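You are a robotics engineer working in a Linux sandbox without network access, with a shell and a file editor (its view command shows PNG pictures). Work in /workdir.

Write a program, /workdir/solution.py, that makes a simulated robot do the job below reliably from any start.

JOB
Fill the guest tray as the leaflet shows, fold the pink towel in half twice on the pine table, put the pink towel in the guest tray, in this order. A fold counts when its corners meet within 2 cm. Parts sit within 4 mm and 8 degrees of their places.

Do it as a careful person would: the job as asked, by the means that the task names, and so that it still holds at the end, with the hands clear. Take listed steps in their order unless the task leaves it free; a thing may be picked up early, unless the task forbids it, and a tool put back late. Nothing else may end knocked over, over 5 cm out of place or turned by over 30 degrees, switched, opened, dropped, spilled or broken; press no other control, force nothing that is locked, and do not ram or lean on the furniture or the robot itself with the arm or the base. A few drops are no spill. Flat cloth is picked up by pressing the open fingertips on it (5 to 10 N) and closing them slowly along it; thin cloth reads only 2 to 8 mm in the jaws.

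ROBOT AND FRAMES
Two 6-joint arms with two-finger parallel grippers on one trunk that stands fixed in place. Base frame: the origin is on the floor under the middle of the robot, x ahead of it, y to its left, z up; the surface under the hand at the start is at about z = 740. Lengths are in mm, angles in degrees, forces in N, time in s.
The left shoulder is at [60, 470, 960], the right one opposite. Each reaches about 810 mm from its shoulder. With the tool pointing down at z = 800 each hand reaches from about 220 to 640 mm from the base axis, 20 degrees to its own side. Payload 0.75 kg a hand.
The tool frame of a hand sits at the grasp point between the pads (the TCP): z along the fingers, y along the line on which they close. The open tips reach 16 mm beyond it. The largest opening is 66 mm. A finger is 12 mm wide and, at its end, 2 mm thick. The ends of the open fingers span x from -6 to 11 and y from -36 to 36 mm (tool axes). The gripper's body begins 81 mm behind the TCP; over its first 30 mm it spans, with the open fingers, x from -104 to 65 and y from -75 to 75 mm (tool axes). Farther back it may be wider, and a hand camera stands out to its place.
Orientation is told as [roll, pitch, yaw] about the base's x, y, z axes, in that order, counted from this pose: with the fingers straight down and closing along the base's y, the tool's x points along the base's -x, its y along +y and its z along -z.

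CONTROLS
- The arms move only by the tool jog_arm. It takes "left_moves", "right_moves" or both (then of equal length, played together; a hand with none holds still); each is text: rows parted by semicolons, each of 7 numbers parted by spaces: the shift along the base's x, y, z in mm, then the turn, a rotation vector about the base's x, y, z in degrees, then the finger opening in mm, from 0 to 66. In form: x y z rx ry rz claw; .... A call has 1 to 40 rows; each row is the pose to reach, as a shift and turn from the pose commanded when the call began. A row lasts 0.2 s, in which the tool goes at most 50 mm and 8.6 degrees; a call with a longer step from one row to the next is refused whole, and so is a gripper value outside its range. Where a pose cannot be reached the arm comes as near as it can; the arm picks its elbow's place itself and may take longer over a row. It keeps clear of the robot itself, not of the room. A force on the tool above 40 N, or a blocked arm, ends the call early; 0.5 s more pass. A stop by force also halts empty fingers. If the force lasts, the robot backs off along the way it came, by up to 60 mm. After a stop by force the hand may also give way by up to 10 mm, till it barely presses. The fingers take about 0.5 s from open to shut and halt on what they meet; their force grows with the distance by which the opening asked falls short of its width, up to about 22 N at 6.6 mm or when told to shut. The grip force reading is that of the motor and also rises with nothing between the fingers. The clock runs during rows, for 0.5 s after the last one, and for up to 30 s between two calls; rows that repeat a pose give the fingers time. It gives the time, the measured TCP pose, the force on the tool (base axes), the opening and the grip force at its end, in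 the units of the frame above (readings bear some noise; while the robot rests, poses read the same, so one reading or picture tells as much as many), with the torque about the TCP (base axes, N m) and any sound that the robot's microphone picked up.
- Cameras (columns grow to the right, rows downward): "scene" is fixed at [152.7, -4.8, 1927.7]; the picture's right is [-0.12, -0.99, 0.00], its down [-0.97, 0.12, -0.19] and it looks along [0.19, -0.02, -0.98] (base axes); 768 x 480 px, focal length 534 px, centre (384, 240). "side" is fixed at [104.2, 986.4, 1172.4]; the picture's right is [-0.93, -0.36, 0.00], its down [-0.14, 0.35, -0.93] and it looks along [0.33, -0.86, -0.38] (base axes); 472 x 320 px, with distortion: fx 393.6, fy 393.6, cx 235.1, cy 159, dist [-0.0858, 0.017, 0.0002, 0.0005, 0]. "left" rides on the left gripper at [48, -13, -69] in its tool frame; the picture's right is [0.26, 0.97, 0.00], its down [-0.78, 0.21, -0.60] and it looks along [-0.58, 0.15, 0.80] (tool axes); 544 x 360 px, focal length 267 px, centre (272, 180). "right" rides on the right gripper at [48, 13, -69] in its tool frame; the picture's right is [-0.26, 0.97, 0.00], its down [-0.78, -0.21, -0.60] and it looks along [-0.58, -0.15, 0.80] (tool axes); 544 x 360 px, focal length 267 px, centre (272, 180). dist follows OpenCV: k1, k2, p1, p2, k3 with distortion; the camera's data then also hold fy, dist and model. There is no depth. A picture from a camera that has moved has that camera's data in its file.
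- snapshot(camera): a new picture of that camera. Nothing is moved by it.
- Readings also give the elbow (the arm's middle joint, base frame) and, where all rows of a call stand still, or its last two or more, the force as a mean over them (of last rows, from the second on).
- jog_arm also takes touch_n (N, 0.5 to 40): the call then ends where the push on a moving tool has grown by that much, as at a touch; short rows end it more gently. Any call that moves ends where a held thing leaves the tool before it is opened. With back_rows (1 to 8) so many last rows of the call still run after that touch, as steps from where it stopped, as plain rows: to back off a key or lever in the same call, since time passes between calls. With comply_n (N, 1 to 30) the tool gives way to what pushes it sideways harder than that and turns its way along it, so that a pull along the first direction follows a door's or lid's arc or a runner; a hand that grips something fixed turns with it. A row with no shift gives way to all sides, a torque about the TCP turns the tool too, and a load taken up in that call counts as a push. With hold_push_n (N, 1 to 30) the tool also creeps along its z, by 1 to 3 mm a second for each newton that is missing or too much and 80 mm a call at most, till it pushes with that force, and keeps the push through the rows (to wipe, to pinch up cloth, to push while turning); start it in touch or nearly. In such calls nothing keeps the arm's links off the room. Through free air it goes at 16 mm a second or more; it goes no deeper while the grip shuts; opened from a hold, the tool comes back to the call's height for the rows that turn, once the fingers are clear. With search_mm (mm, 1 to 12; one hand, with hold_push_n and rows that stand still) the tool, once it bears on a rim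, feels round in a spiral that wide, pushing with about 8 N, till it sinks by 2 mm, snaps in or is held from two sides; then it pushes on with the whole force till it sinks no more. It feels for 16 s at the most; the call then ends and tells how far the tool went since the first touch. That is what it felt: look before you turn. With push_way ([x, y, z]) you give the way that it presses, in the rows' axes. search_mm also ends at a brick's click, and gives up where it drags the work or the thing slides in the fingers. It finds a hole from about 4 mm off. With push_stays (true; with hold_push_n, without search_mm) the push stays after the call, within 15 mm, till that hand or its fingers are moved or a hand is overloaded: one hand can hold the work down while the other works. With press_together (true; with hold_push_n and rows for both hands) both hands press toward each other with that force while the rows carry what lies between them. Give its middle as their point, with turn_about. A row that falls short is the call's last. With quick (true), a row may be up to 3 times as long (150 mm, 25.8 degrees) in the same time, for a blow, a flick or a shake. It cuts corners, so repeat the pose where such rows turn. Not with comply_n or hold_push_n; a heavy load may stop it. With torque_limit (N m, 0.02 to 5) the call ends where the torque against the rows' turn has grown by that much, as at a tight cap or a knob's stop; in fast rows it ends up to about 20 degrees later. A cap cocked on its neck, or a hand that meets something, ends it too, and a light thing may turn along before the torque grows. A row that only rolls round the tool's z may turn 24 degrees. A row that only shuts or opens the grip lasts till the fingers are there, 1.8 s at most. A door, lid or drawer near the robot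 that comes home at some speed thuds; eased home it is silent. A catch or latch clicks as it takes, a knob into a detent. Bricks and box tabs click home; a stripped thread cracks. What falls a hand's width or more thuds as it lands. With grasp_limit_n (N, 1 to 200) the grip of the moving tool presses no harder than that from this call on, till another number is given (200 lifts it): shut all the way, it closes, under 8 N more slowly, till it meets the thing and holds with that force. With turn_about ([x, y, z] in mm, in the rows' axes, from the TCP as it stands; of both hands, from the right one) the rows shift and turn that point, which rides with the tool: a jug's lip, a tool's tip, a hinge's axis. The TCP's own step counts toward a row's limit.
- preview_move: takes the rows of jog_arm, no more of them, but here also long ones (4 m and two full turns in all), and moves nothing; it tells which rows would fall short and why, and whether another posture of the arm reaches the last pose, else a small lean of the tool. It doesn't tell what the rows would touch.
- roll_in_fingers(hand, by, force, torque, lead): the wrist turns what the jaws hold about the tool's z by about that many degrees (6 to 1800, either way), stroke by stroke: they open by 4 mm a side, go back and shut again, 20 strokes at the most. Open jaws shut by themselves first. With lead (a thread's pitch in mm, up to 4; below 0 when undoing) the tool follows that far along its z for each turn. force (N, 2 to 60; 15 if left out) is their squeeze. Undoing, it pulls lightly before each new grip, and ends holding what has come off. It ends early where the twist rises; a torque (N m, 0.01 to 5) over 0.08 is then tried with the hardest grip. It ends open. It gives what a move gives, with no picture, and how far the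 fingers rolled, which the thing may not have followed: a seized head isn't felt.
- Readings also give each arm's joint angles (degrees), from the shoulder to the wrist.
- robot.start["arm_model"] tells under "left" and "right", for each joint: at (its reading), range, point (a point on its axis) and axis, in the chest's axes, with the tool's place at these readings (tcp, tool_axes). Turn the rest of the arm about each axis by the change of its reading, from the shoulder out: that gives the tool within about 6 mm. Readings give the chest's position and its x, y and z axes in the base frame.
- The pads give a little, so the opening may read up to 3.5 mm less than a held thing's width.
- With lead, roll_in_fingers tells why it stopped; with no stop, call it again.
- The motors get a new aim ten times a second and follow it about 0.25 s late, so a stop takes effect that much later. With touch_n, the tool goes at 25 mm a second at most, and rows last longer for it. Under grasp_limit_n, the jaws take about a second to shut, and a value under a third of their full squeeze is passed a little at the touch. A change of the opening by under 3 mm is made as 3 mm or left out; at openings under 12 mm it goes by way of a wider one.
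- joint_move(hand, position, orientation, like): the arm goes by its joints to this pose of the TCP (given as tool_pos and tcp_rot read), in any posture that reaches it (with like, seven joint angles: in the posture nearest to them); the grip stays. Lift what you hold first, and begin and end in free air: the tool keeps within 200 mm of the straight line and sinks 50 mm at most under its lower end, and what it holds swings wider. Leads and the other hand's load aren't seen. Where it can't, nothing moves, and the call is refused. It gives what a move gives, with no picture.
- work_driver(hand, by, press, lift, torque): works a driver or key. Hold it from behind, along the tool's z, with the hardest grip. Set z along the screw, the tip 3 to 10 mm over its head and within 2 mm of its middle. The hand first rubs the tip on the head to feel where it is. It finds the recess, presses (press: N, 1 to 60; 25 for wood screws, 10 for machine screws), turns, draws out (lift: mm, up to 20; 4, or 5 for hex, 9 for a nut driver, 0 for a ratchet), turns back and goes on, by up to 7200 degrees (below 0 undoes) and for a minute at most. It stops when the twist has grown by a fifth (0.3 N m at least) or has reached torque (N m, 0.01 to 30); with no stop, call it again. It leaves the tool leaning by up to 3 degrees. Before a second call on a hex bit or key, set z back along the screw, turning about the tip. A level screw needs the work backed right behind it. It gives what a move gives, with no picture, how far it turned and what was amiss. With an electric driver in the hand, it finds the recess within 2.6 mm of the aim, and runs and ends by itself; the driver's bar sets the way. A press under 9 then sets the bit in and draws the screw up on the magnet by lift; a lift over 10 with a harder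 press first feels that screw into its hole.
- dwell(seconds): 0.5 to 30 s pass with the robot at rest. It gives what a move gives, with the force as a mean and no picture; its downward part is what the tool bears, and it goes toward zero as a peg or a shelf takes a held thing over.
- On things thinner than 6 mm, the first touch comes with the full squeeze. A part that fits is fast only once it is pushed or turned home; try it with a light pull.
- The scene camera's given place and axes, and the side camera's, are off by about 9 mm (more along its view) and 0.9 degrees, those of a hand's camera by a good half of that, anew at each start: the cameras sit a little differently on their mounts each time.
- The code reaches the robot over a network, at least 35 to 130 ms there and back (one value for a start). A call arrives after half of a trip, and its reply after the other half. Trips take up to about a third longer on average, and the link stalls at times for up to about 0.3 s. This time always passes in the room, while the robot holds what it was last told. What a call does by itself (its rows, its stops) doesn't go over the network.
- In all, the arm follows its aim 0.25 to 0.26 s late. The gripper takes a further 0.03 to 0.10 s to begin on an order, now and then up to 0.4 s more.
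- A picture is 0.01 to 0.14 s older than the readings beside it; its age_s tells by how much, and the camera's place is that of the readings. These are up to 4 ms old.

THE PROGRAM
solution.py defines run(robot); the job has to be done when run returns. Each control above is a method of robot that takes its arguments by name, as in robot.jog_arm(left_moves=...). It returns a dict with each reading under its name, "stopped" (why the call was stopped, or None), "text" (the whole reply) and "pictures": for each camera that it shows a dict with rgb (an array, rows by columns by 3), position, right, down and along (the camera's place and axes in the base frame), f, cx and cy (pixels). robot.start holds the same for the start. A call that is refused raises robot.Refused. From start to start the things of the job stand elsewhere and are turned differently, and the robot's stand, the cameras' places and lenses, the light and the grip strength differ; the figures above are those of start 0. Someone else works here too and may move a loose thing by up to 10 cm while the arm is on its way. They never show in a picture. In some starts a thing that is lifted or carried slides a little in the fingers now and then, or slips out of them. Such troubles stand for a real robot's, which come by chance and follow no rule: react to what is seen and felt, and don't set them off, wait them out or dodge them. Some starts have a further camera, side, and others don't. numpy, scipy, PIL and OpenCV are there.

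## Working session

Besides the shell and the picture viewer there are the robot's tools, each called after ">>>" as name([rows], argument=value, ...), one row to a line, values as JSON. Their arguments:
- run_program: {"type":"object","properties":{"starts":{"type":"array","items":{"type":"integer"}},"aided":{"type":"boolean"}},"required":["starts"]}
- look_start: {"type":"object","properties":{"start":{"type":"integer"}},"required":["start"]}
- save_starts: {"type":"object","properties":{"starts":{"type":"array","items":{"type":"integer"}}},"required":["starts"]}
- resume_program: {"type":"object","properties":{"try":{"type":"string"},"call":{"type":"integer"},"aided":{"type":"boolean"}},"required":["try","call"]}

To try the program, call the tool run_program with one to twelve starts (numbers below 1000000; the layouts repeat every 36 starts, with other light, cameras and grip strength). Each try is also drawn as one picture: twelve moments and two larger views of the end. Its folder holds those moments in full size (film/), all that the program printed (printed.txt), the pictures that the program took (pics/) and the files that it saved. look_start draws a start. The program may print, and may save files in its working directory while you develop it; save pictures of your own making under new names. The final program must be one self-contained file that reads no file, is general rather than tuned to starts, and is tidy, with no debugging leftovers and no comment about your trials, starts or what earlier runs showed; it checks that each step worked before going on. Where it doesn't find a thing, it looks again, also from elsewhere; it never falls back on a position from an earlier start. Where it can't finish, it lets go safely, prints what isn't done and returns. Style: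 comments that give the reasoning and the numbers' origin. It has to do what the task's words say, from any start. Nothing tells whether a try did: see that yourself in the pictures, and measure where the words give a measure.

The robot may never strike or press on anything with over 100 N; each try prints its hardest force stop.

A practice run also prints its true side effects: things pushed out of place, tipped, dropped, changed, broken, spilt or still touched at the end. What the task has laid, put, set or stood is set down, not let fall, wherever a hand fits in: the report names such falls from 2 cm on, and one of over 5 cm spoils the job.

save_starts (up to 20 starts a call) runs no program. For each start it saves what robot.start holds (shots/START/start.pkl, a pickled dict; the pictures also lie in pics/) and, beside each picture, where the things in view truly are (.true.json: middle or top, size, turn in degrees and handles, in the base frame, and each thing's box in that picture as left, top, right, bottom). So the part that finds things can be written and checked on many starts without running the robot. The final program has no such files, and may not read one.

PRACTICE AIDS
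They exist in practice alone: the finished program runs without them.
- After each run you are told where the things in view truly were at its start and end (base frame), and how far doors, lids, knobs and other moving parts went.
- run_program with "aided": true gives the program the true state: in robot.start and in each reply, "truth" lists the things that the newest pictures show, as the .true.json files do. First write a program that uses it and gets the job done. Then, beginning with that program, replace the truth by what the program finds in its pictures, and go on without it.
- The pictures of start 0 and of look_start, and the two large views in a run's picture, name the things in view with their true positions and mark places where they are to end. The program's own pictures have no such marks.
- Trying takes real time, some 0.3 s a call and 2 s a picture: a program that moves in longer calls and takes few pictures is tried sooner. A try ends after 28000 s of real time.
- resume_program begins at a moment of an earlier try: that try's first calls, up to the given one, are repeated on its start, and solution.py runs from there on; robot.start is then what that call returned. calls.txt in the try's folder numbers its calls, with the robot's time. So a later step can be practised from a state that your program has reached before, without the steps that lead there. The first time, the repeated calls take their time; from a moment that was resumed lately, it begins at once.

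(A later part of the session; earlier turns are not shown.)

```bash
cd /workdir; cat src/20_shapes.py src/30_vision.py
```

```text
# --------------------------------------------------------------------------
# The things' shapes, in mm, each about the middle of its foot
# --------------------------------------------------------------------------

def ring(z, half_x, half_y=None, corner=None):
    """Points round a level circle, or round a rectangle with rounded corners."""
    half_y = half_x if half_y is None else half_y
    corner = half_x if corner is None else corner
    a = np.radians(np.arange(5.625, 360, 11.25))
    return np.stack([np.sign(np.cos(a)) * (half_x - corner) + corner * np.cos(a),
                     np.sign(np.sin(a)) * (half_y - corner) + corner * np.sin(a), np.full(len(a), z)], 1)


class Piece:
    """A convex piece of a thing, whose outline shows as an edge of `colour`.
    The points `cut` close it where the thing goes on, so no edge is sought there."""

    def __init__(self, colour, points, cut=()):
        self.colour = colour
        self.points = np.vstack([*points, *cut])
        self.cut = np.arange(len(self.points)) >= sum(map(len, points))

    def beyond(self, normal, level):
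        """What is left of it beyond a plane, or None."""
        depth = self.points @ normal - level
        if depth.min() >= 0 or depth.max() <= 0:
            return self if depth.min() >= 0 else None
        kept, lost = depth > 0, depth <= 0
        t = (depth[kept, None] / (depth[kept, None] - depth[lost]))[..., None]
        crossings = (self.points[kept, None] * (1 - t) + self.points[lost] * t).reshape(-1, 3)
        return Piece(self.colour, [self.points[kept & ~self.cut]], [self.points[kept & self.cut], crossings])


def bottle(colour):
    # The white label hides the colour below z = 38.
    return [Piece(colour, [ring(56, 15), ring(64, 10.5)], [ring(38, 15)]),
            Piece(colour, [ring(78, 10.5), ring(79, 9.7)], [ring(64, 10.5)])]


def finger_section(side, width, back):
    """The corners of a finger's cross-section so far back from its tip, in
    tool axes. It is a wedge; the slopes come from its outline at five openings."""
    return np.array([[x, side * (width / 2 + y), TIP - back]
                     for x in (-2.5 - 0.365 * back, 7.5 + 0.193 * back) for y in (0.1 * back, 1.6 + 0.447 * back)])


def finger_pair(width):
    return [Piece("dark", [finger_section(side, width, 0)], [finger_section(side, width, 30)]) for side in (-1, 1)]


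# The tray's pockets: middle, then half sizes and corner radius. They are cut into a board at z = 12.
BOARD_Z, POCKET_Z, TRAY_HEIGHT = 12.0, 5.0, 24.0
TRAY_HALF = np.array([140.0, 146.0])
POCKETS = {"soap dish": ((-78.0, -95.9), (44.4, 30.1, 0.5)), "tumbler": ((89.8, -95.9), (28.5,)),
           "guest shampoo": ((11.9, -117.5), (16.5,)), "guest lotion": ((11.9, -74.4), (16.5,))}
# The two compartments inside the walls: the middle of each one's floor, and its half sizes.
BOARD = (np.array([0.0, -95.5, BOARD_Z]), np.array([131.5, 42.0]))
TOWEL_BAY = (np.array([0.0, 47.0, POCKET_Z]), np.array([133.0, 92.0]))

SHAPES = {
    "guest tray": [Piece("dark", [ring(z, *TRAY_HALF, 0.5) for z in (0, TRAY_HEIGHT)])]
    + [Piece("dark", [ring(BOARD_Z, *size) + [*middle, 0]]) for middle, size in POCKETS.values()],
    "soap dish": [Piece("white", [ring(20, 42.5, 28, 8.6), ring(19, 43, 28.5, 9.1)], [ring(10, 42.5, 28, 8.6)])],
    "guest soap": [Piece("yellow", [ring(z, 33 - k, 20 - k, 6 - k) for z, k in ((0, 4), (1.2, 1.2), (4, 0), (20, 0), (22.8, 1.2), (24, 4))])],
    # The tumbler's lower wall mirrors the wood and is no use.
    "tumbler": [Piece("teal", [ring(87.5, 28)], [ring(65, 27.5)])],
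    "guest shampoo": bottle("orange"),
    "guest lotion": bottle("purple"),
}
# Each thing as one convex solid that stands on z = 0.
SOLIDS = {name: np.vstack([piece.points for piece in pieces] + [pieces[0].points * [1, 1, 0]])
          for name, pieces in SHAPES.items()}


# --------------------------------------------------------------------------
# Pictures
# --------------------------------------------------------------------------

def ramp(v, low, high):
    return np.clip((v - low) / (high - low), 0, 1)


def grown(mask, px):
    return cv2.dilate(mask.astype(np.uint8), cv2.getStructuringElement(cv2.MORPH_ELLIPSE, (2 * px + 1,) * 2)) > 0


def blobs(mask, least=1):
    """The mask's connected parts of at least so many pixels, largest first."""
    count, labels, stats, _ = cv2.connectedComponentsWithStats(mask.astype(np.uint8))
    areas = stats[1:, cv2.CC_STAT_AREA]
    return [labels == k + 1 for k in np.argsort(-areas)[:25] if areas[k] >= least]


def sample(image, uv):
    return ndimage.map_coordinates(image, [uv[..., 1], uv[..., 0]], order=1, mode="nearest")


def compose(a, b):
    """The pose b, given in the frame a, in the frame that a is given in."""
    return a[0] + a[1] @ b[0], a[1] @ b[1]


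def relative(a, b):
    """The pose b as seen from the pose a."""
    return a[1].T @ (b[0] - a[0]), a[1].T @ b[1]


def inverse(a):
    return -a[1].T @ a[0], a[1].T


def raised(pose, by):
    return pose[0] + by * UP, pose[1]


def given_pose(picture):
    axes = np.array([picture["right"], picture["down"], picture["along"]], float).T
    return np.array(picture["position"], float), Rotation.from_matrix(axes).as_matrix()


class Body:
    """A camera or a thing. Its pose is kept in the base frame or, while it
    has a holder, in that hand's tool frame."""

    def __init__(self, name, pose=None, holder=None):
        self.name, self.local, self.holder = name, pose, holder
        self.pieces = SHAPES.get(name)
        self.solid = SOLIDS.get(name)
        self.handled = False

    def nudged(self, d):
        return self.local[0] + d[:3], rot_vec(d[3:]) @ self.local[1]

    def pose(self):
        return compose(self.holder.pose(), self.local) if self.holder else self.local

    @property
    def place(self):
        return self.pose()[0]

    @property
    def yaw(self):
        return heading(self.pose()[1][:, 0])

    @property
    def upright(self):
        return self.pose()[1][2, 2] > 0.7

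    def corners(self):
        """The points of its solid, in the base frame."""
        p, axes = self.pose()
        return self.solid @ axes.T + p


class View:
    """One picture. Colours are taken as log ratios and counted from the
    wood's, which cancels the camera's cast, the light and the shadows."""

    def __init__(self, picture, camera):
        self.camera, self.hand = camera, camera.holder
        self.f = picture["f"]
        self.centre = np.array([picture["cx"], picture["cy"]]) - 0.5
        self.q = self.hand and self.hand.q
        self.rgb = picture["rgb"]
        r, g, b = self.planes = cv2.split(cv2.GaussianBlur(self.rgb.astype(np.float32), (0, 0), 0.6) + 8)
        tones = np.stack([np.log(r / g), np.log(b / g), np.log((r + g + b) / 3)])
        self.size = np.array(r.shape[::-1])
        if camera.wood is None:
            camera.wood = self.wood_tones(tones)
        self.red, self.blue, self.light = tones - camera.wood[:, None, None]
        self.maps = {}

    def wood_tones(self, tones):
        """The commonest warm, light colour on the table ahead of the robot."""
        uv = np.stack(np.meshgrid(*map(np.arange, self.size)), -1)
        ground = self.hit(uv, TABLE_Z)
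        ahead = (np.abs(ground[..., 0] - 580) < 300) & (np.abs(ground[..., 1]) < 550)
        warm = ahead & (tones[0] - tones[1] > 0.2) & (tones[1] < -0.1)
        return np.median(tones[:, warm & (tones[2] > np.median(tones[2, warm]) - 0.2)], axis=1)

    def likeness(self, colour):
        """How much each pixel has of a colour, mostly from 0 to 1. The limits
        lie between the clusters that the things form in (red, blue, light)."""
        if colour not in self.maps:
            red, blue, light = self.red, self.blue, self.light
            self.maps[colour] = np.float32({
                "dark": lambda: -1.5 * np.exp(light),
                "brown": lambda: ramp(light, -0.3, -0.6) * ramp(red, -0.1, 0.0) * ramp(blue, 0.6, 0.45),
                "white": lambda: ramp(blue - red, 0.05, 0.45) * ramp(red, 0.06, -0.04) * ramp(red, -0.55, -0.35)
                * ramp(light, -0.9, -0.55),
                "yellow": lambda: ramp(blue, -0.05, -0.35) * ramp(red + 0.15 * blue, 0.08, -0.02),
                "orange": lambda: ramp(red - blue, 0.1, 0.5) * ramp(red, -0.04, 0.04) * ramp(blue, 0.05, -0.05)
                * ramp(light, -1.5, -1.0),
                "teal": lambda: ramp(red, -0.2, -0.7) * ramp(blue, 0.0, 0.2),
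                "purple": lambda: ramp(blue - 0.7 * np.abs(red - 0.08), 0.3, 0.7),
                "pink": lambda: ramp(blue, 0.05, 0.3) * ramp(red, -0.05, 0.07) * ramp(blue - 0.7 * red, 0.62, 0.5)
                * ramp(light + 2 * blue + red, 0.15, 0.5),
                "robot": lambda: (light < -0.7) & (red < 0.03) & (red > -0.45) & (blue > 0.1) & (blue < 0.6),
                "wood": lambda: (np.abs(red) < 0.12) & (np.abs(blue - 0.02) < 0.16) & (light > -0.7),
            }[colour]())
        return self.maps[colour]

    def sharpen(self, uv, normals):
        """A likeness puts an edge up to 2 px toward its darker side. This is the
        way from there, along the normal, to where the plain colours change."""
        line, way = np.arange(-2, 2.01, 0.5), np.zeros(len(uv))
        for _ in range(3):
            at = uv[:, None] + (way[:, None] + line)[..., None] * normals[:, None]
            change = np.diff(np.stack([sample(plane, at) for plane in self.planes], -1), axis=1)
            weight = np.maximum(np.einsum("ijk,ik->ij", change, change.sum(1)), 1e-3) ** 2
            way = np.clip(way + weight @ (line[1:] - 0.25) / weight.sum(1), -2, 2)
        return way

    def carrier(self, d=0.0):
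        return self.hand.tool(self.q + self.hand.zero + d) if self.hand else (np.zeros(3), np.eye(3))

    def pose(self):
        return compose(self.carrier(), self.camera.local)

    def pixels(self, points):
        """Where points given in the camera's own frame appear."""
        return points[..., :2] / np.maximum(points[..., 2:], 1.0) * self.f + self.centre

    def project(self, points):
        eye, axes = self.pose()
        return self.pixels((np.asarray(points) - eye) @ axes)

    def hit(self, uv, z):
        """Where the rays through these pixels come down to the height z."""
        eye, axes = self.pose()
        flat = (np.asarray(uv, float) - self.centre) / self.f
        rays = np.concatenate([flat, np.ones_like(flat[..., :1])], -1) @ axes.T
        return eye + rays * (z - eye[2]) / np.minimum(rays[..., 2:], -1e-3)

    def within(self, uv, margin=3):
        return ((uv > margin) & (uv < self.size - 1 - margin)).all(-1)

    def outline(self, pieces, pose):
        """Points along the outlines of a thing at this pose in the camera's
        frame: in the thing's frame, with their outward normals in the picture."""
        hulls, points, normals = [], [], []
        for piece in pieces:
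            piece = piece.beyond(pose[1][2], 8 - pose[0][2])
            if piece is None:
                continue
            uv = self.pixels(piece.points @ pose[1].T + pose[0])
            order = cv2.convexHull(uv.astype(np.float32), returnPoints=False)[:, 0]
            hulls.append(uv[order].astype(np.float32))
            a, b = order, np.roll(order, -1)
            keep = ~(piece.cut[a] & piece.cut[b])
            a, b = a[keep], b[keep]
            lengths = np.linalg.norm(uv[b] - uv[a], axis=1)
            ends = np.cumsum(lengths)
            along = np.arange(0.5, lengths.sum() - 0.1, np.clip(lengths.sum() / 70, 1.5, 7))
            k = np.searchsorted(ends, along)
            t = (1 - (ends[k] - along) / lengths[k])[:, None]
            near, far = (piece.points[end[k]] @ pose[1][2:].T + pose[0][2] for end in (a, b))
            t = t * near / (t * near + (1 - t) * far)    # evenly spaced in the picture
            points.append(piece.points[a[k]] * (1 - t) + piece.points[b[k]] * t)
            normals.append(unit(uv[b[k]] - uv[a[k]])[:, ::-1] * [1, -1])
        if not points:
            return np.zeros((0, 3)), np.zeros((0, 2))
        points, normals = np.vstack(points), np.vstack(normals)
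        if len(pieces) == len(POCKETS) + 1:
            # The tray's walls hide the edges of its pockets from a low eye.
            eye = -pose[1].T @ pose[0]
            rim = points + (eye - points) * (TRAY_HEIGHT - BOARD_Z) / (eye[2] - BOARD_Z)
            shown = (np.abs(points[:, 2] - BOARD_Z) > 0.01) | (np.abs(rim - BOARD[0])[:, :2] < BOARD[1]).all(1)
        else:
            outside = self.pixels(points @ pose[1].T + pose[0]) + normals
            shown = np.array([all(cv2.pointPolygonTest(hull, tuple(p), False) < 0 for hull in hulls)
                              for p in outside], bool)
        return points[shown], normals[shown]


# --------------------------------------------------------------------------
# What the robot believes: its own errors and the things' poses
# --------------------------------------------------------------------------

# Spreads (three shifts in mm, three turns in degrees) of a thing that has just been found or put down.
STANDING = (60, 60, 0.3, 0.2, 0.2, 15)
# The share of each joint's error that changes with the posture, in degrees, and the way it takes to change.
SAG, SAG_WAY = 0.15, 200.0
SHIFT = (7, 7, 4, 0, 0, 0)


class World:
    """A Kalman filter over the joints' offsets, the cameras' mounts and the
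    things' poses. Each outline that is fitted to a picture improves them all,
    so the arms' errors of several degrees are learnt as the work goes on."""

    def __init__(self, rig):
        self.rig = rig
        start = rig.robot.start["pictures"]
        self.cameras = {"scene": Body("scene", given_pose(start["scene"]))}
        self.told_mounts = {hand: relative(hand.tool(hand.q), given_pose(start[hand.name])) for hand in rig.hands}
        self.cameras.update({hand.name: Body(hand.name, mount, hand) for hand, mount in self.told_mounts.items()})
        self.things = {name: Body(name) for name in SHAPES}
        self.fingers = {hand: Body("fingers", (np.zeros(3), np.eye(3)), hand) for hand in rig.hands}
        blocks = [*self.cameras.values(), *self.things.values(), *self.fingers.values(),
                  *itertools.product(rig.hands, ("offset", "sag", "shift")), "swell"]
        self.block = {key: slice(6 * k, 6 * k + 6) for k, key in enumerate(blocks)}
        self.cov = np.zeros((6 * len(blocks),) * 2)
        # The errors' sizes are those that the robot's description gives.
        for camera in self.cameras.values():
            camera.wood = None
            self.doubt(camera, (6, 4, 7, 0.4, 0.4, 0.4) if camera.holder else (9, 9, 16, 0.8, 0.8, 0.8))
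        for hand in rig.hands:
            self.doubt((hand, "offset"), (0.6, 0.6, 0.8, 2, 2, 2))
            self.doubt((hand, "sag"), (SAG,) * 6)
            self.doubt((hand, "shift"), SHIFT)
        self.sag = {hand: np.zeros(6) for hand in rig.hands}
        self.last_seen_from = {hand: hand.place for hand in rig.hands}

    def doubt(self, key, spread):
        """Forget what was known about a block, but for its mean."""
        k = self.block[key]
        self.cov[k], self.cov[:, k] = 0, 0
        self.cov[k, k] = np.diag(np.square(spread))

    def loosen(self, things, spread):
        """Allow for some things having been nudged as one."""
        together = np.zeros((len(self.cov), 6))
        for thing in things:
            together[self.block[thing]] = np.eye(6)
            together[self.block[thing]][:3, 3:] = np.radians(np.cross(np.eye(3), thing.place - things[0].place)).T
        self.cov += together @ np.diag(np.square(spread)) @ together.T

    def look(self, name):
        return self.take_in(name, self.rig.robot.snapshot(camera=name)["pictures"][name])

    def take_in(self, name, picture):
        hand = self.cameras[name].holder
        if hand:
            # The camera's pose is told more finely, and later, than the tool's.
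            p, axes = compose(given_pose(picture), inverse(self.told_mounts[hand]))
            q = hand.joints(p + hand.shift, axes, hand.q)
            if q is not None and np.abs(q - hand.q).max() < 1:
                hand.q = q
        view = View(picture, self.cameras[name])
        if hand:
            place = view.carrier()[0]
            kept = 0.98 * np.exp(-norm(place - self.last_seen_from[hand]) / SAG_WAY)
            self.last_seen_from[hand] = place
            k = self.block[hand, "sag"]
            self.cov[k] *= kept
            self.cov[:, k] *= kept
            self.cov[k, k] += (1 - kept ** 2) * SAG ** 2 * np.eye(6)
            hand.zero = hand.zero - (1 - kept) * self.sag[hand]
            self.sag[hand] = kept * self.sag[hand]
            self.fingers[hand].pieces = finger_pair(hand.width)
        return view

    def seen_pose(self, view, thing, d=None):
        """A thing's pose in the camera's frame, with the belief changed by d."""
        d = np.zeros(len(self.cov)) if d is None else d
        eye, pose = view.camera.nudged(d[self.block[view.camera]]), thing.nudged(d[self.block[thing]])
        if thing.holder is not view.hand:
            if view.hand:
                offset, sag, shift = (d[self.block[view.hand, kind]] for kind in ("offset", "sag", "shift"))
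                eye = compose(view.carrier(offset + sag), eye)
                eye = eye[0] + shift[:3], eye[1]
            if thing.holder:
                pose = compose(thing.holder.pose(), pose)
        return relative(eye, pose)

    def hidden(self, view, thing):
        """The pixels where the robot or another thing may cover this one."""
        cover = np.zeros(view.size[::-1], np.uint8)
        if thing.name != "fingers":
            cover |= cv2.morphologyEx(np.uint8(view.likeness("robot")), cv2.MORPH_OPEN, np.ones((3, 3)))
        if thing.name == "guest tray":
            cover |= view.likeness("pink") > 0.5
        depth = norm(self.seen_pose(view, thing)[0])
        for other in [*self.things.values(), self.fingers.get(view.hand)]:
            if other is None or other is thing or other.local is None or other.name == "guest tray":
                continue
            p, axes = self.seen_pose(view, other)
            if thing.name == "guest tray" or other.holder or norm(p) < depth:
                for points in [piece.points for piece in other.pieces] if other.solid is None else [other.solid]:
                    seen = points @ axes.T + p
                    if seen[:, 2].min() > 8:
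                        cv2.fillConvexPoly(cover, cv2.convexHull(np.int32(view.pixels(seen).round())), 1)
        return grown(cover, 4 if view.hand else 2)

    def match(self, view, thing, span, hidden=None):
        """Slide the thing's outline over the picture by up to `span` pixels.
        Returns the best contrast across it, and that shift."""
        pose = self.seen_pose(view, thing)
        points, normals = view.outline(thing.pieces, pose)
        uv = view.pixels(points @ pose[1].T + pose[0])
        shown = view.within(uv)
        if hidden is not None:
            shown &= sample(np.float32(hidden), uv) < 0.5
        if shown.sum() < 10:
            return 0.0, np.zeros(2)
        uv, normals = uv[shown], normals[shown]
        image, best = view.likeness(thing.pieces[0].colour), np.zeros(2)
        for step, reach in ((max(1.0, span / 12), span), (0.5, max(1.0, span / 12))):
            line = np.arange(-reach, reach + 0.01, step)
            shifts = best + np.stack(np.meshgrid(line, line), -1).reshape(-1, 2)
            at, across = uv + shifts[:, None], normals * max(1.5, step)
            scores = np.clip(sample(image, at - across) - sample(image, at + across), -0.5, 0.7).mean(1)
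            best = shifts[scores.argmax()]
        return scores.max(), best

    def fit(self, view, thing, share=0.55, least=0.2):
        """Fit the thing's outline to the picture's edges. The belief is updated
        only if edges lie along `share` of what is not hidden and `least` of
        the whole, and the change is plausible. Returns whether it was."""
        # Blur and the colour's limits shift a whole outline in or out, so its size tells little.
        self.doubt("swell", (0.5, 0, 0, 0, 0, 0))
        keys = ["swell", view.camera, thing] + [key for key in self.block if isinstance(key, tuple) and key[0] is view.hand]
        free = np.concatenate([np.arange(len(self.cov))[self.block[key]] for key in keys])
        free = free[np.diag(self.cov)[free] > 0]
        prior = self.cov[np.ix_(free, free)]
        image, hidden = view.likeness(thing.pieces[0].colour), self.hidden(view, thing)
        d = np.zeros(len(self.cov))
        for round_, reach in enumerate((7, 5, 4, 3, 2.5, 2.5)):
            pose = self.seen_pose(view, thing, d)
            points, normals = view.outline(thing.pieces, pose)
            seen = points @ pose[1].T + pose[0]
            uv = view.pixels(seen) + d[free[0]] * normals
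            shown, whole = view.within(uv), len(uv)
            if shown.sum() < 12:
                return False
            points, normals, seen, uv = points[shown], normals[shown], seen[shown], uv[shown]
            slopes = [np.ones(len(uv))]
            for k in free[1:]:
                p, axes = self.seen_pose(view, thing, d + 0.01 * (np.arange(len(d)) == k))
                slopes.append(((view.pixels(points @ axes.T + p) - view.pixels(seen)) * normals).sum(1) / 0.01)
            slopes = np.array(slopes).T
            shift = np.zeros(2)
            if round_ == 0:
                spread = np.sqrt(np.einsum("ij,jk,ik->i", slopes, prior, slopes).max())
                shift = self.match(view, thing, np.clip(3 * spread, 3, 48 if view.hand else 10), hidden)[1]
            offsets, found = nearest_edges(image, uv + shift, normals, reach if view.hand else 0.6 * reach)
            if view.hand:    # in the scene's coarse picture, shadows lie too close to the edges
                offsets += view.sharpen(uv + shift + offsets[:, None] * normals, normals)
            offsets += normals @ shift
            column, row = np.clip(uv + shift, 0, view.size - 1).round().astype(int).T
            shown = ~hidden[row, column] & view.within(uv + shift)
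            found &= shown
            if found.sum() < 12:
                return False
            # An edge is good to 0.4 px and a shape to 0.2 mm; neighbours err alike, so 20 count at most.
            noise = np.hypot(0.4, 0.2 * view.f / seen[:, 2])
            misfit = offsets - normals @ shift
            for _ in range(3):
                weights = found / (1 + (misfit / (noise * reach / 2)) ** 2) / noise ** 2 / max(1, found.sum() / 20)
                information = slopes.T @ (weights[:, None] * slopes)
                step = np.linalg.solve(information + np.linalg.inv(prior),
                                       slopes.T @ (weights * (offsets + slopes @ d[free])))
                misfit = offsets - slopes @ (step - d[free])
            d[free] = step
        good = found & (np.abs(misfit) < 2.5 * noise)
        pull = np.linalg.solve(prior, d[free])
        self.last = dict(uv=uv, normals=normals, offsets=offsets, good=good, shown=shown, chi=pull @ d[free], misfit=misfit, points=points, swell=d[free[0]])
        if good.sum() < max(12, share * shown.sum(), min(least * whole, 45)) or pull @ d[free] > 45:
            return False
        link = self.cov[:, free].copy()
        self.cov -= link @ np.linalg.solve(np.eye(len(free)) + information @ prior, information) @ link.T
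        self.cov = (self.cov + self.cov.T) / 2
        self.correct(link @ pull)
        return True

    def correct(self, d):
        for key, k in self.block.items():
            if isinstance(key, tuple):
                hand, kind = key
                if kind == "shift":
                    hand.shift, hand.shoulder = hand.shift + d[k][:3], hand.shoulder + d[k][:3]
                else:
                    hand.zero = hand.zero + d[k]
                if kind == "sag":
                    self.sag[hand] = self.sag[hand] + d[k]
            elif isinstance(key, Body) and key.local is not None:
                key.local = key.nudged(d[k])

    def find_fingers(self, view):
        """The first fit of the fingers, which tells where their camera sits.
        It may be 20 mm off along its view, which makes them a quarter larger."""
        camera, fingers = view.camera, self.fingers[view.hand]
        p, axes = camera.local
        trials = []
        for depth in range(-21, 22, 3):
            camera.local = (p + depth * axes[:, 2], axes)
            for span in (48, 8):
                score, shift = self.match(view, fingers, span)
                # A shift in the picture is mostly one of the camera across its view.
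                away = (TIP * UP - camera.local[0]) @ axes[:, 2]
                camera.local = (camera.local[0] - axes[:, :2] @ shift * away / view.f, axes)
            trials.append((score, camera.local))
        camera.local = max(trials, key=lambda trial: trial[0])[1]
        if self.fit(view, fingers, 0.75):
            return True
        camera.local = (p, axes)
        return False

    def footing(self, place):
        """The height at which a thing would stand here, and the spread of its pose."""
        tray = self.things["guest tray"]
        if tray.local is not None and (np.abs(relative(tray.local, (place, DOWN))[0][:2]) < TRAY_HALF).all():
            return TABLE_Z + 8, (60, 60, 4, 3, 3, 15)
        return TABLE_Z, STANDING

    def find(self, view, thing, near=None):
        """Look for a thing anywhere on the table, or within 160 mm of `near`:
        try its outline at each patch of its colour. Returns whether it is there."""
        tray = thing.name == "guest tray"
        top = thing.solid[:, 2].max()
        # Of the turns that look alike, the one nearest to the last is kept, since a grasp may be planned on it.
        last = 0 if thing.local is None or not thing.upright else thing.yaw
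        if top < 30:
            stances = [rot_z(yaw) for yaw in (range(-45, 46, 3) if tray else last + np.arange(-90, 90, 10))]
        else:    # a round thing that has been in a hand may have toppled
            stances = [rot_z(last)] + [rot_z(yaw) @ rot_y(90) for yaw in range(0, 360 * thing.handled, 12)]
        before, trials = (thing.local, thing.holder, self.cov.copy()), []
        thing.holder = None
        for blob in blobs(view.likeness("brown" if tray else thing.pieces[0].colour) > 0.5, 15):
            middle = np.argwhere(blob).mean(0)[::-1]
            z, spread = (TABLE_Z, STANDING) if tray else self.footing(view.hit(middle, TABLE_Z + 0.8 * top))
            place = at_height(view.hit(middle, z + 0.8 * top), z)
            if not (150 < place[0] < 900 and abs(place[1]) < 800) or near is not None and norm(place - near) > 160:
                continue
            corners = view.project(np.vstack([piece.points for piece in thing.pieces]) + place)
            size = blob.sum() / cv2.contourArea(cv2.convexHull(np.float32(corners)))
            # The leaflet and the walls have white patches too, but no wood round them.
            around = grown(blob, 7) & ~grown(blob, 3) & ~(view.likeness("robot") > 0)
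            wooden = np.max([view.likeness(colour) for colour in ("wood", "brown", "pink")], 0)[around].sum() > 0.5 * around.sum()
            if not 0.15 < size < 2.5 or near is None and not wooden:
                continue
            for axes in stances:
                head = 0.8 * top * axes[:, 2]
                height = z + head[2] - (thing.solid @ axes[2]).min()
                thing.local = (view.hit(middle, height) - head, axes)
                score, shift = self.match(view, thing, np.clip(0.5 * np.sqrt(blob.sum()), 4, 40))
                trials.append((score * (1 if axes[2, 2] > 0.5 else 0.9), (view.hit(middle + shift, height) - head, axes), spread))
        for score, thing.local, spread in sorted(trials, key=lambda trial: -trial[0])[:2]:
            self.doubt(thing, spread)
            if score > 0.2 and self.fit(view, thing, least=0.45):
                return True
        thing.local, thing.holder, self.cov = before
        return False


def nearest_edges(image, uv, normals, reach):
    """Along each normal, the offset of the steepest fall within `reach`
    pixels, to a fraction of a pixel, and whether there is a clear one."""
    line = np.arange(-reach - 1, reach + 1.01, 0.5)
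    profile = sample(image, uv[:, None] + line[:, None] * normals[:, None])
    fall, line = profile[:, :-3] - profile[:, 3:], (line[:-3] + line[3:]) / 2
    rows = np.arange(len(uv))
    k = np.clip((fall * np.exp(-0.5 * (line / reach) ** 2)).argmax(1), 1, len(line) - 2)
    for _ in range(2):
        k = np.clip(k + (fall[rows, k + 1] > fall[rows, k]) - (fall[rows, k - 1] > fall[rows, k]), 1, len(line) - 2)
    a, b, c = (fall[rows, k + i] for i in (-1, 0, 1))
    offsets = line[k] + 0.5 * np.clip((a - c) / (2 * np.minimum(a - 2 * b + c, -1e-6)), -1, 1)
    return offsets, (b > 0.08) & (b >= a) & (b >= c)
```

```bash
cd /workdir; cat src/40_table.py dev/hooks.py dev/exp6.py dev/story.sh dev/pics.py
```

```text
# --------------------------------------------------------------------------
# The table: what stands on it, and how the hands get about above it
# --------------------------------------------------------------------------

CELL = 4.0
CORNER = np.array([120.0, -800.0])       # of the map, whose rows run along x
GROUND = np.stack(np.meshgrid(CORNER[0] + CELL * np.arange(200), CORNER[1] + CELL * np.arange(400), [TABLE_Z],
                              indexing="ij"), -1)[:, :, 0]
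HEAP_HEIGHT, LEAFLET_HEIGHT = 65.0, 270.0


def cells(points):
    """The map's (row, column) under each point."""
    return tuple(np.clip(((points[..., :2] - CORNER) / CELL).round().astype(int), 0, np.array(GROUND.shape[:2]) - 1).T)


def hull_mask(rows, columns):
    mask = np.zeros(GROUND.shape[:2], np.uint8)
    return cv2.fillConvexPoly(mask, cv2.convexHull(np.stack([columns, rows], 1).astype(np.int32)), 1) > 0


def gripper_points(hand, width):
    """Points all over the gripper, in tool axes: the fingers, the underside
    of the body as the robot's description gives it, and the camera."""
    fingers = [finger_section(side, width, back) for side in (-1, 1) for back in (0, 8, 16, 25, 35, 50, 65, 80, 97)]
    body = [[x, y, -81] for x in np.linspace(-104, 65, 12) for y in np.linspace(-75, 75, 11) if abs(y) < 35 or abs(x) < 45]
    camera = np.array(list(itertools.product((-16, 0, 16), repeat=3))) + [54, -14 * hand.side, -74]
    return np.vstack(fingers + [body, camera, ring(-120, 55)[::2], ring(-160, 50)[::2]])


class Table:
    """Keeps a map of heights and moves the hands clear of it."""

    def __init__(self, robot):
        self.rig = Rig(robot)
        self.world = World(self.rig)
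        self.things = self.world.things
        self.tray = self.things["guest tray"]
        self.top = self.towel = self.leaflet = np.zeros(GROUND.shape[:2], bool)

    def heights(self, without=(), margin=8.0):
        """The height of what is in the way at each cell, widened by a margin."""
        heights = np.maximum(self.towel * HEAP_HEIGHT, self.leaflet * LEAFLET_HEIGHT)
        for thing in self.things.values():
            if thing.local is not None and thing not in without and not thing.holder:
                own = hull_mask(*cells(thing.corners())) * (thing.corners()[:, 2].max() - TABLE_Z)
                for middle, half in (BOARD, TOWEL_BAY) if thing is self.tray else ():
                    own[hull_mask(*cells((ring(0, *half, 1) + middle) @ thing.local[1].T + thing.place))] = middle[2]
                heights = np.maximum(heights, own)
        size = 2 * int(margin / CELL) + 1
        return TABLE_Z + cv2.dilate(heights, cv2.getStructuringElement(cv2.MORPH_ELLIPSE, (size, size)))

    def bulk(self, hand):
        """The gripper and what it holds, as points in tool axes."""
        held = [thing.solid @ thing.local[1].T + thing.local[0] for thing in self.things.values() if thing.holder is hand]
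        return np.vstack([gripper_points(hand, hand.width)] + held)

    @staticmethod
    def clearance(points, pose, heights):
        points = points @ pose[1].T + pose[0]
        return (points[:, 2] - heights[cells(points)]).min()

    def route(self, hand, goal, clear, heights):
        """Three poses on one level that lead to over the goal. The level is as
        low as is safe, and a load goes round tall things, so that it falls least if it slips."""
        points, start = self.bulk(hand), hand.pose()
        half = hand.between(start, goal, 0.5)

        def through(via):
            poses = [blend(a, b, t) for a, b in ((start, via), (via, goal)) for t in np.linspace(0, 1, 25)]
            level = max(pose[0][2] + clear - self.clearance(points, pose, heights) for pose in poses)
            poses = [raised(pose, max(0, level - pose[0][2])) for pose in poses]
            awkward = sum(not hand.can_pass(*pose) for pose in poses[2:-2:3])
            return level + 0.1 * (norm(via[0] - start[0]) + norm(goal[0] - via[0])) + 1000 * awkward, [poses[0], poses[25], poses[-1]]

        routes = [through(half)]
        if routes[0][0] > 1500 or any(thing.holder is hand for thing in self.things.values()):
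            spots = GROUND[::10, ::10][ndimage.binary_erosion(self.top, iterations=8)[::10, ::10]] + (half[0][2] - TABLE_Z) * UP
            routes += [through((spot, half[1])) for spot in spots
                       if norm(spot - half[0]) < 0.6 * norm(goal[0] - start[0]) and hand.can_reach(spot, half[1])]
        return min(routes, key=lambda route: route[0])[1]

    def travel(self, goals, clear=15.0, step=40.0):
        """Bring each hand to its pose: straight up, across, and straight down."""
        heights = self.heights(margin=16)
        self.rig.move({hand: self.route(hand, goal, clear, heights) + [goal] for hand, goal in goals.items()}, step)
        self.rig.expect(goals)

    def park(self, *hands):
        """Beside the shoulders, where the arms hide nothing from the scene camera."""
        goals = {hand: (np.array([230, 630 * hand.side, 1020.0]), tool_axes(20 * hand.side))
                 for hand in hands or self.rig.hands}
        away = {hand: goal for hand, goal in goals.items() if norm(hand.place - goal[0]) > 40}
        if away:
            heights = self.heights(margin=16)
            self.rig.move({hand: self.route(hand, goal, 40, heights) + [goal] for hand, goal in away.items()}, 48)
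        for hand, goal in goals.items():
            if not hand.in_step or norm(hand.place - goal[0]) > 40 or abs(hand.q[3]) > 90:
                self.rig.jump(hand, *goal)

    def overview(self):
        """Park, and map the table from the scene camera. Returns the view."""
        self.park()
        view = self.world.look("scene")
        uv = view.project(GROUND)
        wood, pink, white = ((sample(view.likeness(colour), uv) > 0.5) & view.within(uv, 0) for colour in ("wood", "pink", "white"))
        self.top = hull_mask(*np.nonzero(blobs(ndimage.binary_opening(wood, iterations=3))[0]))
        self.towel = np.any(blobs(ndimage.binary_opening(pink, iterations=2), 100) + [np.zeros_like(pink)], axis=0)
        # The leaflet is the one white thing on the table of over 100 square centimetres.
        sheets = blobs(ndimage.binary_opening(white & ndimage.binary_erosion(self.top, iterations=3)), 10000 / CELL ** 2)
        self.leaflet = hull_mask(*np.nonzero(sheets[0])) if sheets else np.zeros_like(white)
        return view

    def look_pose(self, hand, target, yaw, tilt, distance):
        """A pose from which the target shows between the fingers, just beyond their tips."""
        eye, axes = self.world.cameras[hand.name].local
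        tool = tool_axes(yaw, tilt)
        return target - tool @ (eye + distance * axes @ unit([0, -0.3, 1])), tool

    def follow(self, view, thing, near=None):
        """Fit a thing where it was, or else find it where it has got to."""
        return thing.local is not None and self.world.fit(view, thing) or self.world.find(view, thing, near)

    def survey(self):
        """Find the things, then let each hand look at them from several sides,
        which tells the filter the arm's errors."""
        rig, world = self.rig, self.world
        for hand in rig.hands:
            rig.jump(hand, at_height(hand.place, max(hand.place[2], 1020)), hand.axes)
        view = self.overview()
        for thing in self.things.values():
            world.find(view, thing)
        parts = [thing.place for thing in self.things.values() if thing is not self.tray and thing.local is not None]
        if self.tray.local is None or not parts:
            raise Failed("the tray and its parts are not to be seen")
        targets = {rig.left: np.mean(parts, axis=0), rig.right: self.tray.place}
        with_fingers = set()
        for turn, tilt, distance in ((0, 0, 360), (55, 12, 340), (10, -18, 300), (-55, 10, 340), (-10, 32, 330)):
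            poses = {hand: self.look_pose(hand, target, hand.bearing(target) + turn * hand.side, tilt, distance)
                     for hand, target in targets.items()}
            self.travel(poses, 50)
            for hand in rig.hands:
                view = world.look(hand.name)
                if hand not in with_fingers and world.find_fingers(view):
                    with_fingers.add(hand)
                for thing in self.things.values():
                    if thing.local is not None:
                        world.fit(view, thing, least=0.35)
        if len(with_fingers) < 2:
            raise Failed("a hand's camera does not show its fingers")

# ---- dev hooks
import pickle, time, traceback, os
np.set_printoptions(linewidth=200,suppress=True,precision=1)
_log=open(os.environ.get('LOGFILE','log.txt'),'w')
def log(*a): print(*a,file=_log,flush=True)
def truth(r,name='pink towel'):
    for t in r.get('truth',[]):
        if t['name']==name and 'top' not in t: return t
REC=[]; TRUTH={}; CALLS=[]
class Recorder:
    def __init__(s,robot): s.r=robot; s.start=robot.start; s.Refused=robot.Refused; CALLS.append(('start',{},robot.start))
    def __getattr__(s,n):
        def f(**k):
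            r=getattr(s.r,n)(**k); CALLS.append((n,k,r))
            for t in r.get('truth') or []:
                if 'top' not in t: TRUTH[t['name']]=t
            if r.get('stopped'): log('STOP',r['stopped'])
            return r
        return f
def _rec_look(self,name):
    r=self.rig.robot.snapshot(camera=name); h=self.cameras[name].holder
    REC.append(dict(cam=name,pic=r['pictures'][name],q=h and h.q.copy(),width=h and h.width,truth=r.get('truth'),time=getattr(self.rig,'time',0)))
    log('LOOK',len(REC)-1,name,'t=%.1f'%getattr(self.rig,'time',0),'call',len(CALLS)-1)
    return self.take_in(name,r['pictures'][name])
World.look=_rec_look
def err(t):
    T=TRUTH.get(t.name)
    if T is None or t.local is None: return ''
    p,A=t.pose(); c=p+A[:,2]*t.solid[:,2].max()/2
    return 'err %s%s tilt %.1f/%s'%(c-T['centre'],' yaw %.1f'%wrap(t.yaw-T['yaw']-90,180) if 'soap' in t.name or 'tray' in t.name else '',np.degrees(np.arccos(min(1,A[2,2]))),T.get('tilt'))
_fit=World.fit; ONFIT=[]
def _log_fit(self,view,thing,*a,**k):
    self.last=None; ok=_fit(self,view,thing,*a,**k); L=self.last
    if L: log('   fit',thing.name,ok,'%d/%d/%d chi %.1f sd %.2f'%(L['good'].sum(),L['shown'].sum(),len(L['good']),L['chi'],L['misfit'][L['good']].std() if L['good'].any() else 9),err(thing) if ok else '')
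    for f in ONFIT: f(self,view,thing,ok,L)
    return ok
World.fit=_log_fit
def guarded(main):
    def run(robot):
        try: main(Recorder(robot))
        except Failed as e: print('FAILED',e); log('FAILED',e)
        except Exception as e: log(traceback.format_exc()); print('CRASH',repr(e)[:200])
        finally:
            if 'LOGFILE' not in os.environ: pickle.dump(REC,open('log.pkl','wb')); pickle.dump(CALLS,open('calls.pkl','wb'))
    return run
# checkpoints for resume_program
class _P(pickle.Pickler):
    def persistent_id(s,o):
        if isinstance(o,Recorder): return ('robot','')
        if isinstance(o,type) and globals().get(o.__name__) is o and o.__module__==Table.__module__: return ('class',o.__name__)
class _U(pickle.Unpickler):
    def persistent_load(s,p): return s.robot if p[0]=='robot' else globals()[p[1]]
BASE=[0]
def checkpoint(name,obj):
    n=BASE[0]+len(CALLS)-1; log('CHECKPOINT',name,'call',n,'t',obj.rig.time)
    if 'LOGFILE' not in os.environ:
        with open('ck_%s.pkl'%name,'wb') as f: _P(f).dump((n,obj))
def restore(robot,path):
    u=_U(open(path,'rb')); u.robot=robot; n,obj=u.load(); BASE[0]=n; return obj
def film(T,*cams):
    for c in cams:
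        if c=='side' and not getattr(T,'side',True): continue
        try: r=T.rig.robot.snapshot(camera=c)
        except T.rig.robot.Refused: T.side=False; continue
        h=T.world.cameras[c].holder if c!='side' else None
        REC.append(dict(cam=c,pic=r['pictures'][c],q=h and h.q.copy(),width=h and h.width,truth=r.get('truth'),time=T.rig.time))
    t=TRUTH.get('pink towel'); L,R=T.rig.hands
    log('FILM',len(REC)-1,'t%.0f'%T.rig.time,t and (np.int32(t['own_corners']).tolist(),t['lies_open']),'L',L.place.round(),L.width,'R',R.place.round(),R.width)
    return t and np.array(t['own_corners'])
def tip_height(axes, opening):
    pts=np.vstack([finger_section(s,opening,0) for s in (-1,1)])
    return TABLE_Z-(pts@axes[2]).min()
def pinch_pose(T,hand,corner,inward,s=25,opening=44):
    best=(np.inf,None); H=T.heights(margin=8); H=np.where(T.towel&(H<=TABLE_Z+HEAP_HEIGHT),TABLE_Z,H)
    for yaw in range(0,360,10):
        skew=abs(wrap(yaw+90-heading(inward),180))
        for tilt in range(0,41,4):
            a=tool_axes(yaw,tilt); c=a[:,1]*np.sign(a[:,1]@inward+1e-6)
            mid=at_height(corner+s*inward-c*opening/2*np.cos(np.radians(skew)),0)
            p=at_height(mid-a@[2.5,0,TIP],tip_height(a,opening))
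            if hand.can_reach(p,a) and hand.can_reach(p+40*UP,a):
                q=hand.joints(p,a); cost=skew+tilt+.1*abs(q[5])
                if cost<best[0]: best=(cost,(p,a),c*np.cos(np.radians(skew)),tilt,skew)
    return best
def pinch(T,goals,s=25,opening=44):
    rig=T.rig; P={h:pinch_pose(T,h,*g,s,opening) for h,g in goals.items()}
    for h,b in P.items():
        if b[1] is None: raise Failed('no reach')
        log('pinch',h.name,b[1][0],'tilt',b[3],'skew %.0f'%b[4])
    T.travel({h:(*raised(b[1],40),opening) for h,b in P.items()},20)
    for h,b in P.items(): rig.approach(h,raised(b[1],14))
    rig.move({h:[raised(b[1],-4)] for h,b in P.items()},6,free=False)
    log(' down',[h.place-b[1][0] for h,b in P.items()])
    rig.play({h:[(b[1][0]-4*UP+b[2]*(opening-w)/2*.9,b[1][1],w) for w in np.linspace(opening,0,9)[1:]]+[(b[1][0]-4*UP+b[2]*opening/2*.9,b[1][1],0)] for h,b in P.items()},False)
    w=[h.width for h in P]
    rig.move({h:[raised(h.pose(),40)] for h in P},10); log(' widths',w,[h.width for h in P])
def release(T,*hands):
    T.rig.grip({h:40 for h in hands},2); T.rig.move({h:[raised(h.pose(),70)] for h in hands},20)
def edge(T): return GROUND[T.top][:,0].min(), T.tray.place[1]+TRAY_HALF[1]
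def hang_lay(T,h):
    rig=T.rig; near,tray=edge(T); x=near+140; left=h.side>0
    top=np.array([x,max(-40,tray+90) if left else 70,TABLE_Z+545]); a=tool_axes(h.bearing(top),20)
    rig.move({h:[raised(h.pose(),150),(top,a)]}); T.rig.robot.dwell(seconds=1); film(T,'side','scene')
    end=np.array([x,top[1]+470 if left else max(tray-30,-330),TABLE_Z+(25 if left else 55)]); ae=tool_axes(h.bearing(end),0)
    mid=at_height(top+np.clip(end-top,-330,330),TABLE_Z+510-min(330,abs(end[1]-top[1]))*1.1)
    rig.move({h:[(top-25*UP,a),(mid,ae),(end,ae)]},30)
    return film(T,'side','scene')
def towel(T,variant):
    rig=T.rig; L,R=rig.hands; near,tray=edge(T); log('near',near,'tray',tray,'variant',variant)
    pts=GROUND[T.towel]; mid=pts.mean(0); p=pts[np.argmax(pts@toward(125))]; T.towel=T.towel&False
    pinch(T,{L:(p,unit(mid-p))},35,56); c=hang_lay(T,L); release(T,L); T.park(L)
    c=film(T,'scene'); i=np.argmin(c[:,1]); mid=np.array(TRUTH['pink towel']['centre'])
    pinch(T,{R:(c[i],unit((mid-c[i])*[1,1,0]))}); c=hang_lay(T,R)
    j=(i+2)%4; mid=np.array(TRUTH['pink towel']['centre'])
    pinch(T,{L:(c[j],unit((mid-c[j])*[1,1,0]))}); checkpoint('diag',T)
    yr=max(tray+70,-150); span=(470,430,390,470)[variant%4]; x=near+300
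    def both(x,z,span,y=yr+235): return {L:(np.array([x,y+span/2,TABLE_Z+z]),tool_axes(-40,10)),R:(np.array([x,y-span/2,TABLE_Z+z]),tool_axes(50,20))}
    def go(*legs,**k): rig.move({h:[leg[h] for leg in legs] for h in (L,R)},**k)
    go(both(near+150,250,330),both(near+180,400,span)); film(T,'side','scene')
    if variant%4==3 or variant>=4:
        rig.play({h:[both(near+180+dx,400+dz,span-40)[h] for dx,dz in [(0,0)]+[(60,-40),(60,-40),(-50,30),(-50,30)]*2+[(0,0)]] for h in (L,R)},quick=True); film(T,'side','scene')
    go(both(x,330,470),both(x,260,470),both(near+110,70,470),both(near+40,25,470),step=25); c=film(T,'side','scene')
    checkpoint('tri',T)
    d=unit((c[j]-c[i])*[1,1,0]); off=[abs(np.cross(d,c[k]-c[i])[2]) if k not in (i,j) else -1 for k in range(4)]; k=int(np.argmax(off)); log('apex',k,off)
    h=R if (c[k]-c[i])@d<(c[j]-c[i])@d/2 else L; o=L if h is R else R
    release(T,h); c=film(T,'scene'); inward=unit((unit(c[i]-c[k])+unit(c[j]-c[k]))*[1,1,0])
    pinch(T,{h:(c[k],inward)}); span=400
    go(both(near+150,200,330),both(near+180,340,span)); film(T,'side','scene')
    go(both(x+30,330,span),both(x+30,290,span),both(near+110,70,span),both(near+40,20,span),step=25); film(T,'side','scene')
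    release(T,L,R); T.park(); c=film(T,'scene'); log('sides',[round(norm(c[k]-c[k-1])) for k in range(4)]); checkpoint('flat',T)
@guarded
def run(robot):
    T=Table(robot); T.side='side' in robot.start['pictures']
    T.survey(); Filler(T).fill(); v=T.overview()
    for t in T.things.values(): T.follow(v,t); log('END',t.name,err(t))
    checkpoint('filled',T); print('filled',T.rig.time)
    towel(T,VARIANTS[int(os.getcwd().split('start')[-1])])
VARIANTS={7:0,0:1,3:2,23:3,5:4,21:5,2:6,17:7}
#!/bin/bash
# story.sh run start... : one line per PLAN
r=$1; shift; for s in "$@"; do echo; echo == $s; grep -v "fit \|hold [0-9]\|END" /workdir/runs/${r}_start$s/log.txt | sed 's/LOOK \([0-9]*\).*/#\1/; s/\(\.[0-9]\)[0-9]*/\1/g' | cut -c1-110 | tr '\n' ';' | sed 's/  */ /g; s/\(#[0-9]*;\)*\(#[0-9]*;\)/\2/g; s/PLAN/\nPLAN/g' | cut -c1-${W:-420}; done
# pics.py run start i j k... -> view/a.png (LOOK indices)
import sys,pickle,cv2,numpy as np,glob
run,s=sys.argv[1:3]; D=pickle.load(open(f'/workdir/runs/{run}_start{s}/log.pkl','rb'))
idx=[k for a in sys.argv[3:] for k in (range(int(a.split('-')[0]),int(a.split('-')[1])+1) if '-' in a else [int(a)])]
ims=[]
for k in idx:
    im=D[k]['pic']['rgb'][...,::-1].copy()
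    if im.shape[1]!=544: im=cv2.resize(im,(544,340),interpolation=cv2.INTER_AREA)
    cv2.putText(im,'%d %s w%.1f'%(k,D[k]['cam'],D[k]['width'] or 0),(3,14),0,.5,(0,255,0)); ims.append(im)
cols=3 if len(ims)>4 else 2
M=np.zeros(((len(ims)+cols-1)//cols*360,min(cols,len(ims))*544,3),np.uint8)
for k,i in enumerate(ims): M[k//cols*360:k//cols*360+i.shape[0],k%cols*544:k%cols*544+544]=i
cv2.imwrite('/workdir/view/a.png',M)
```

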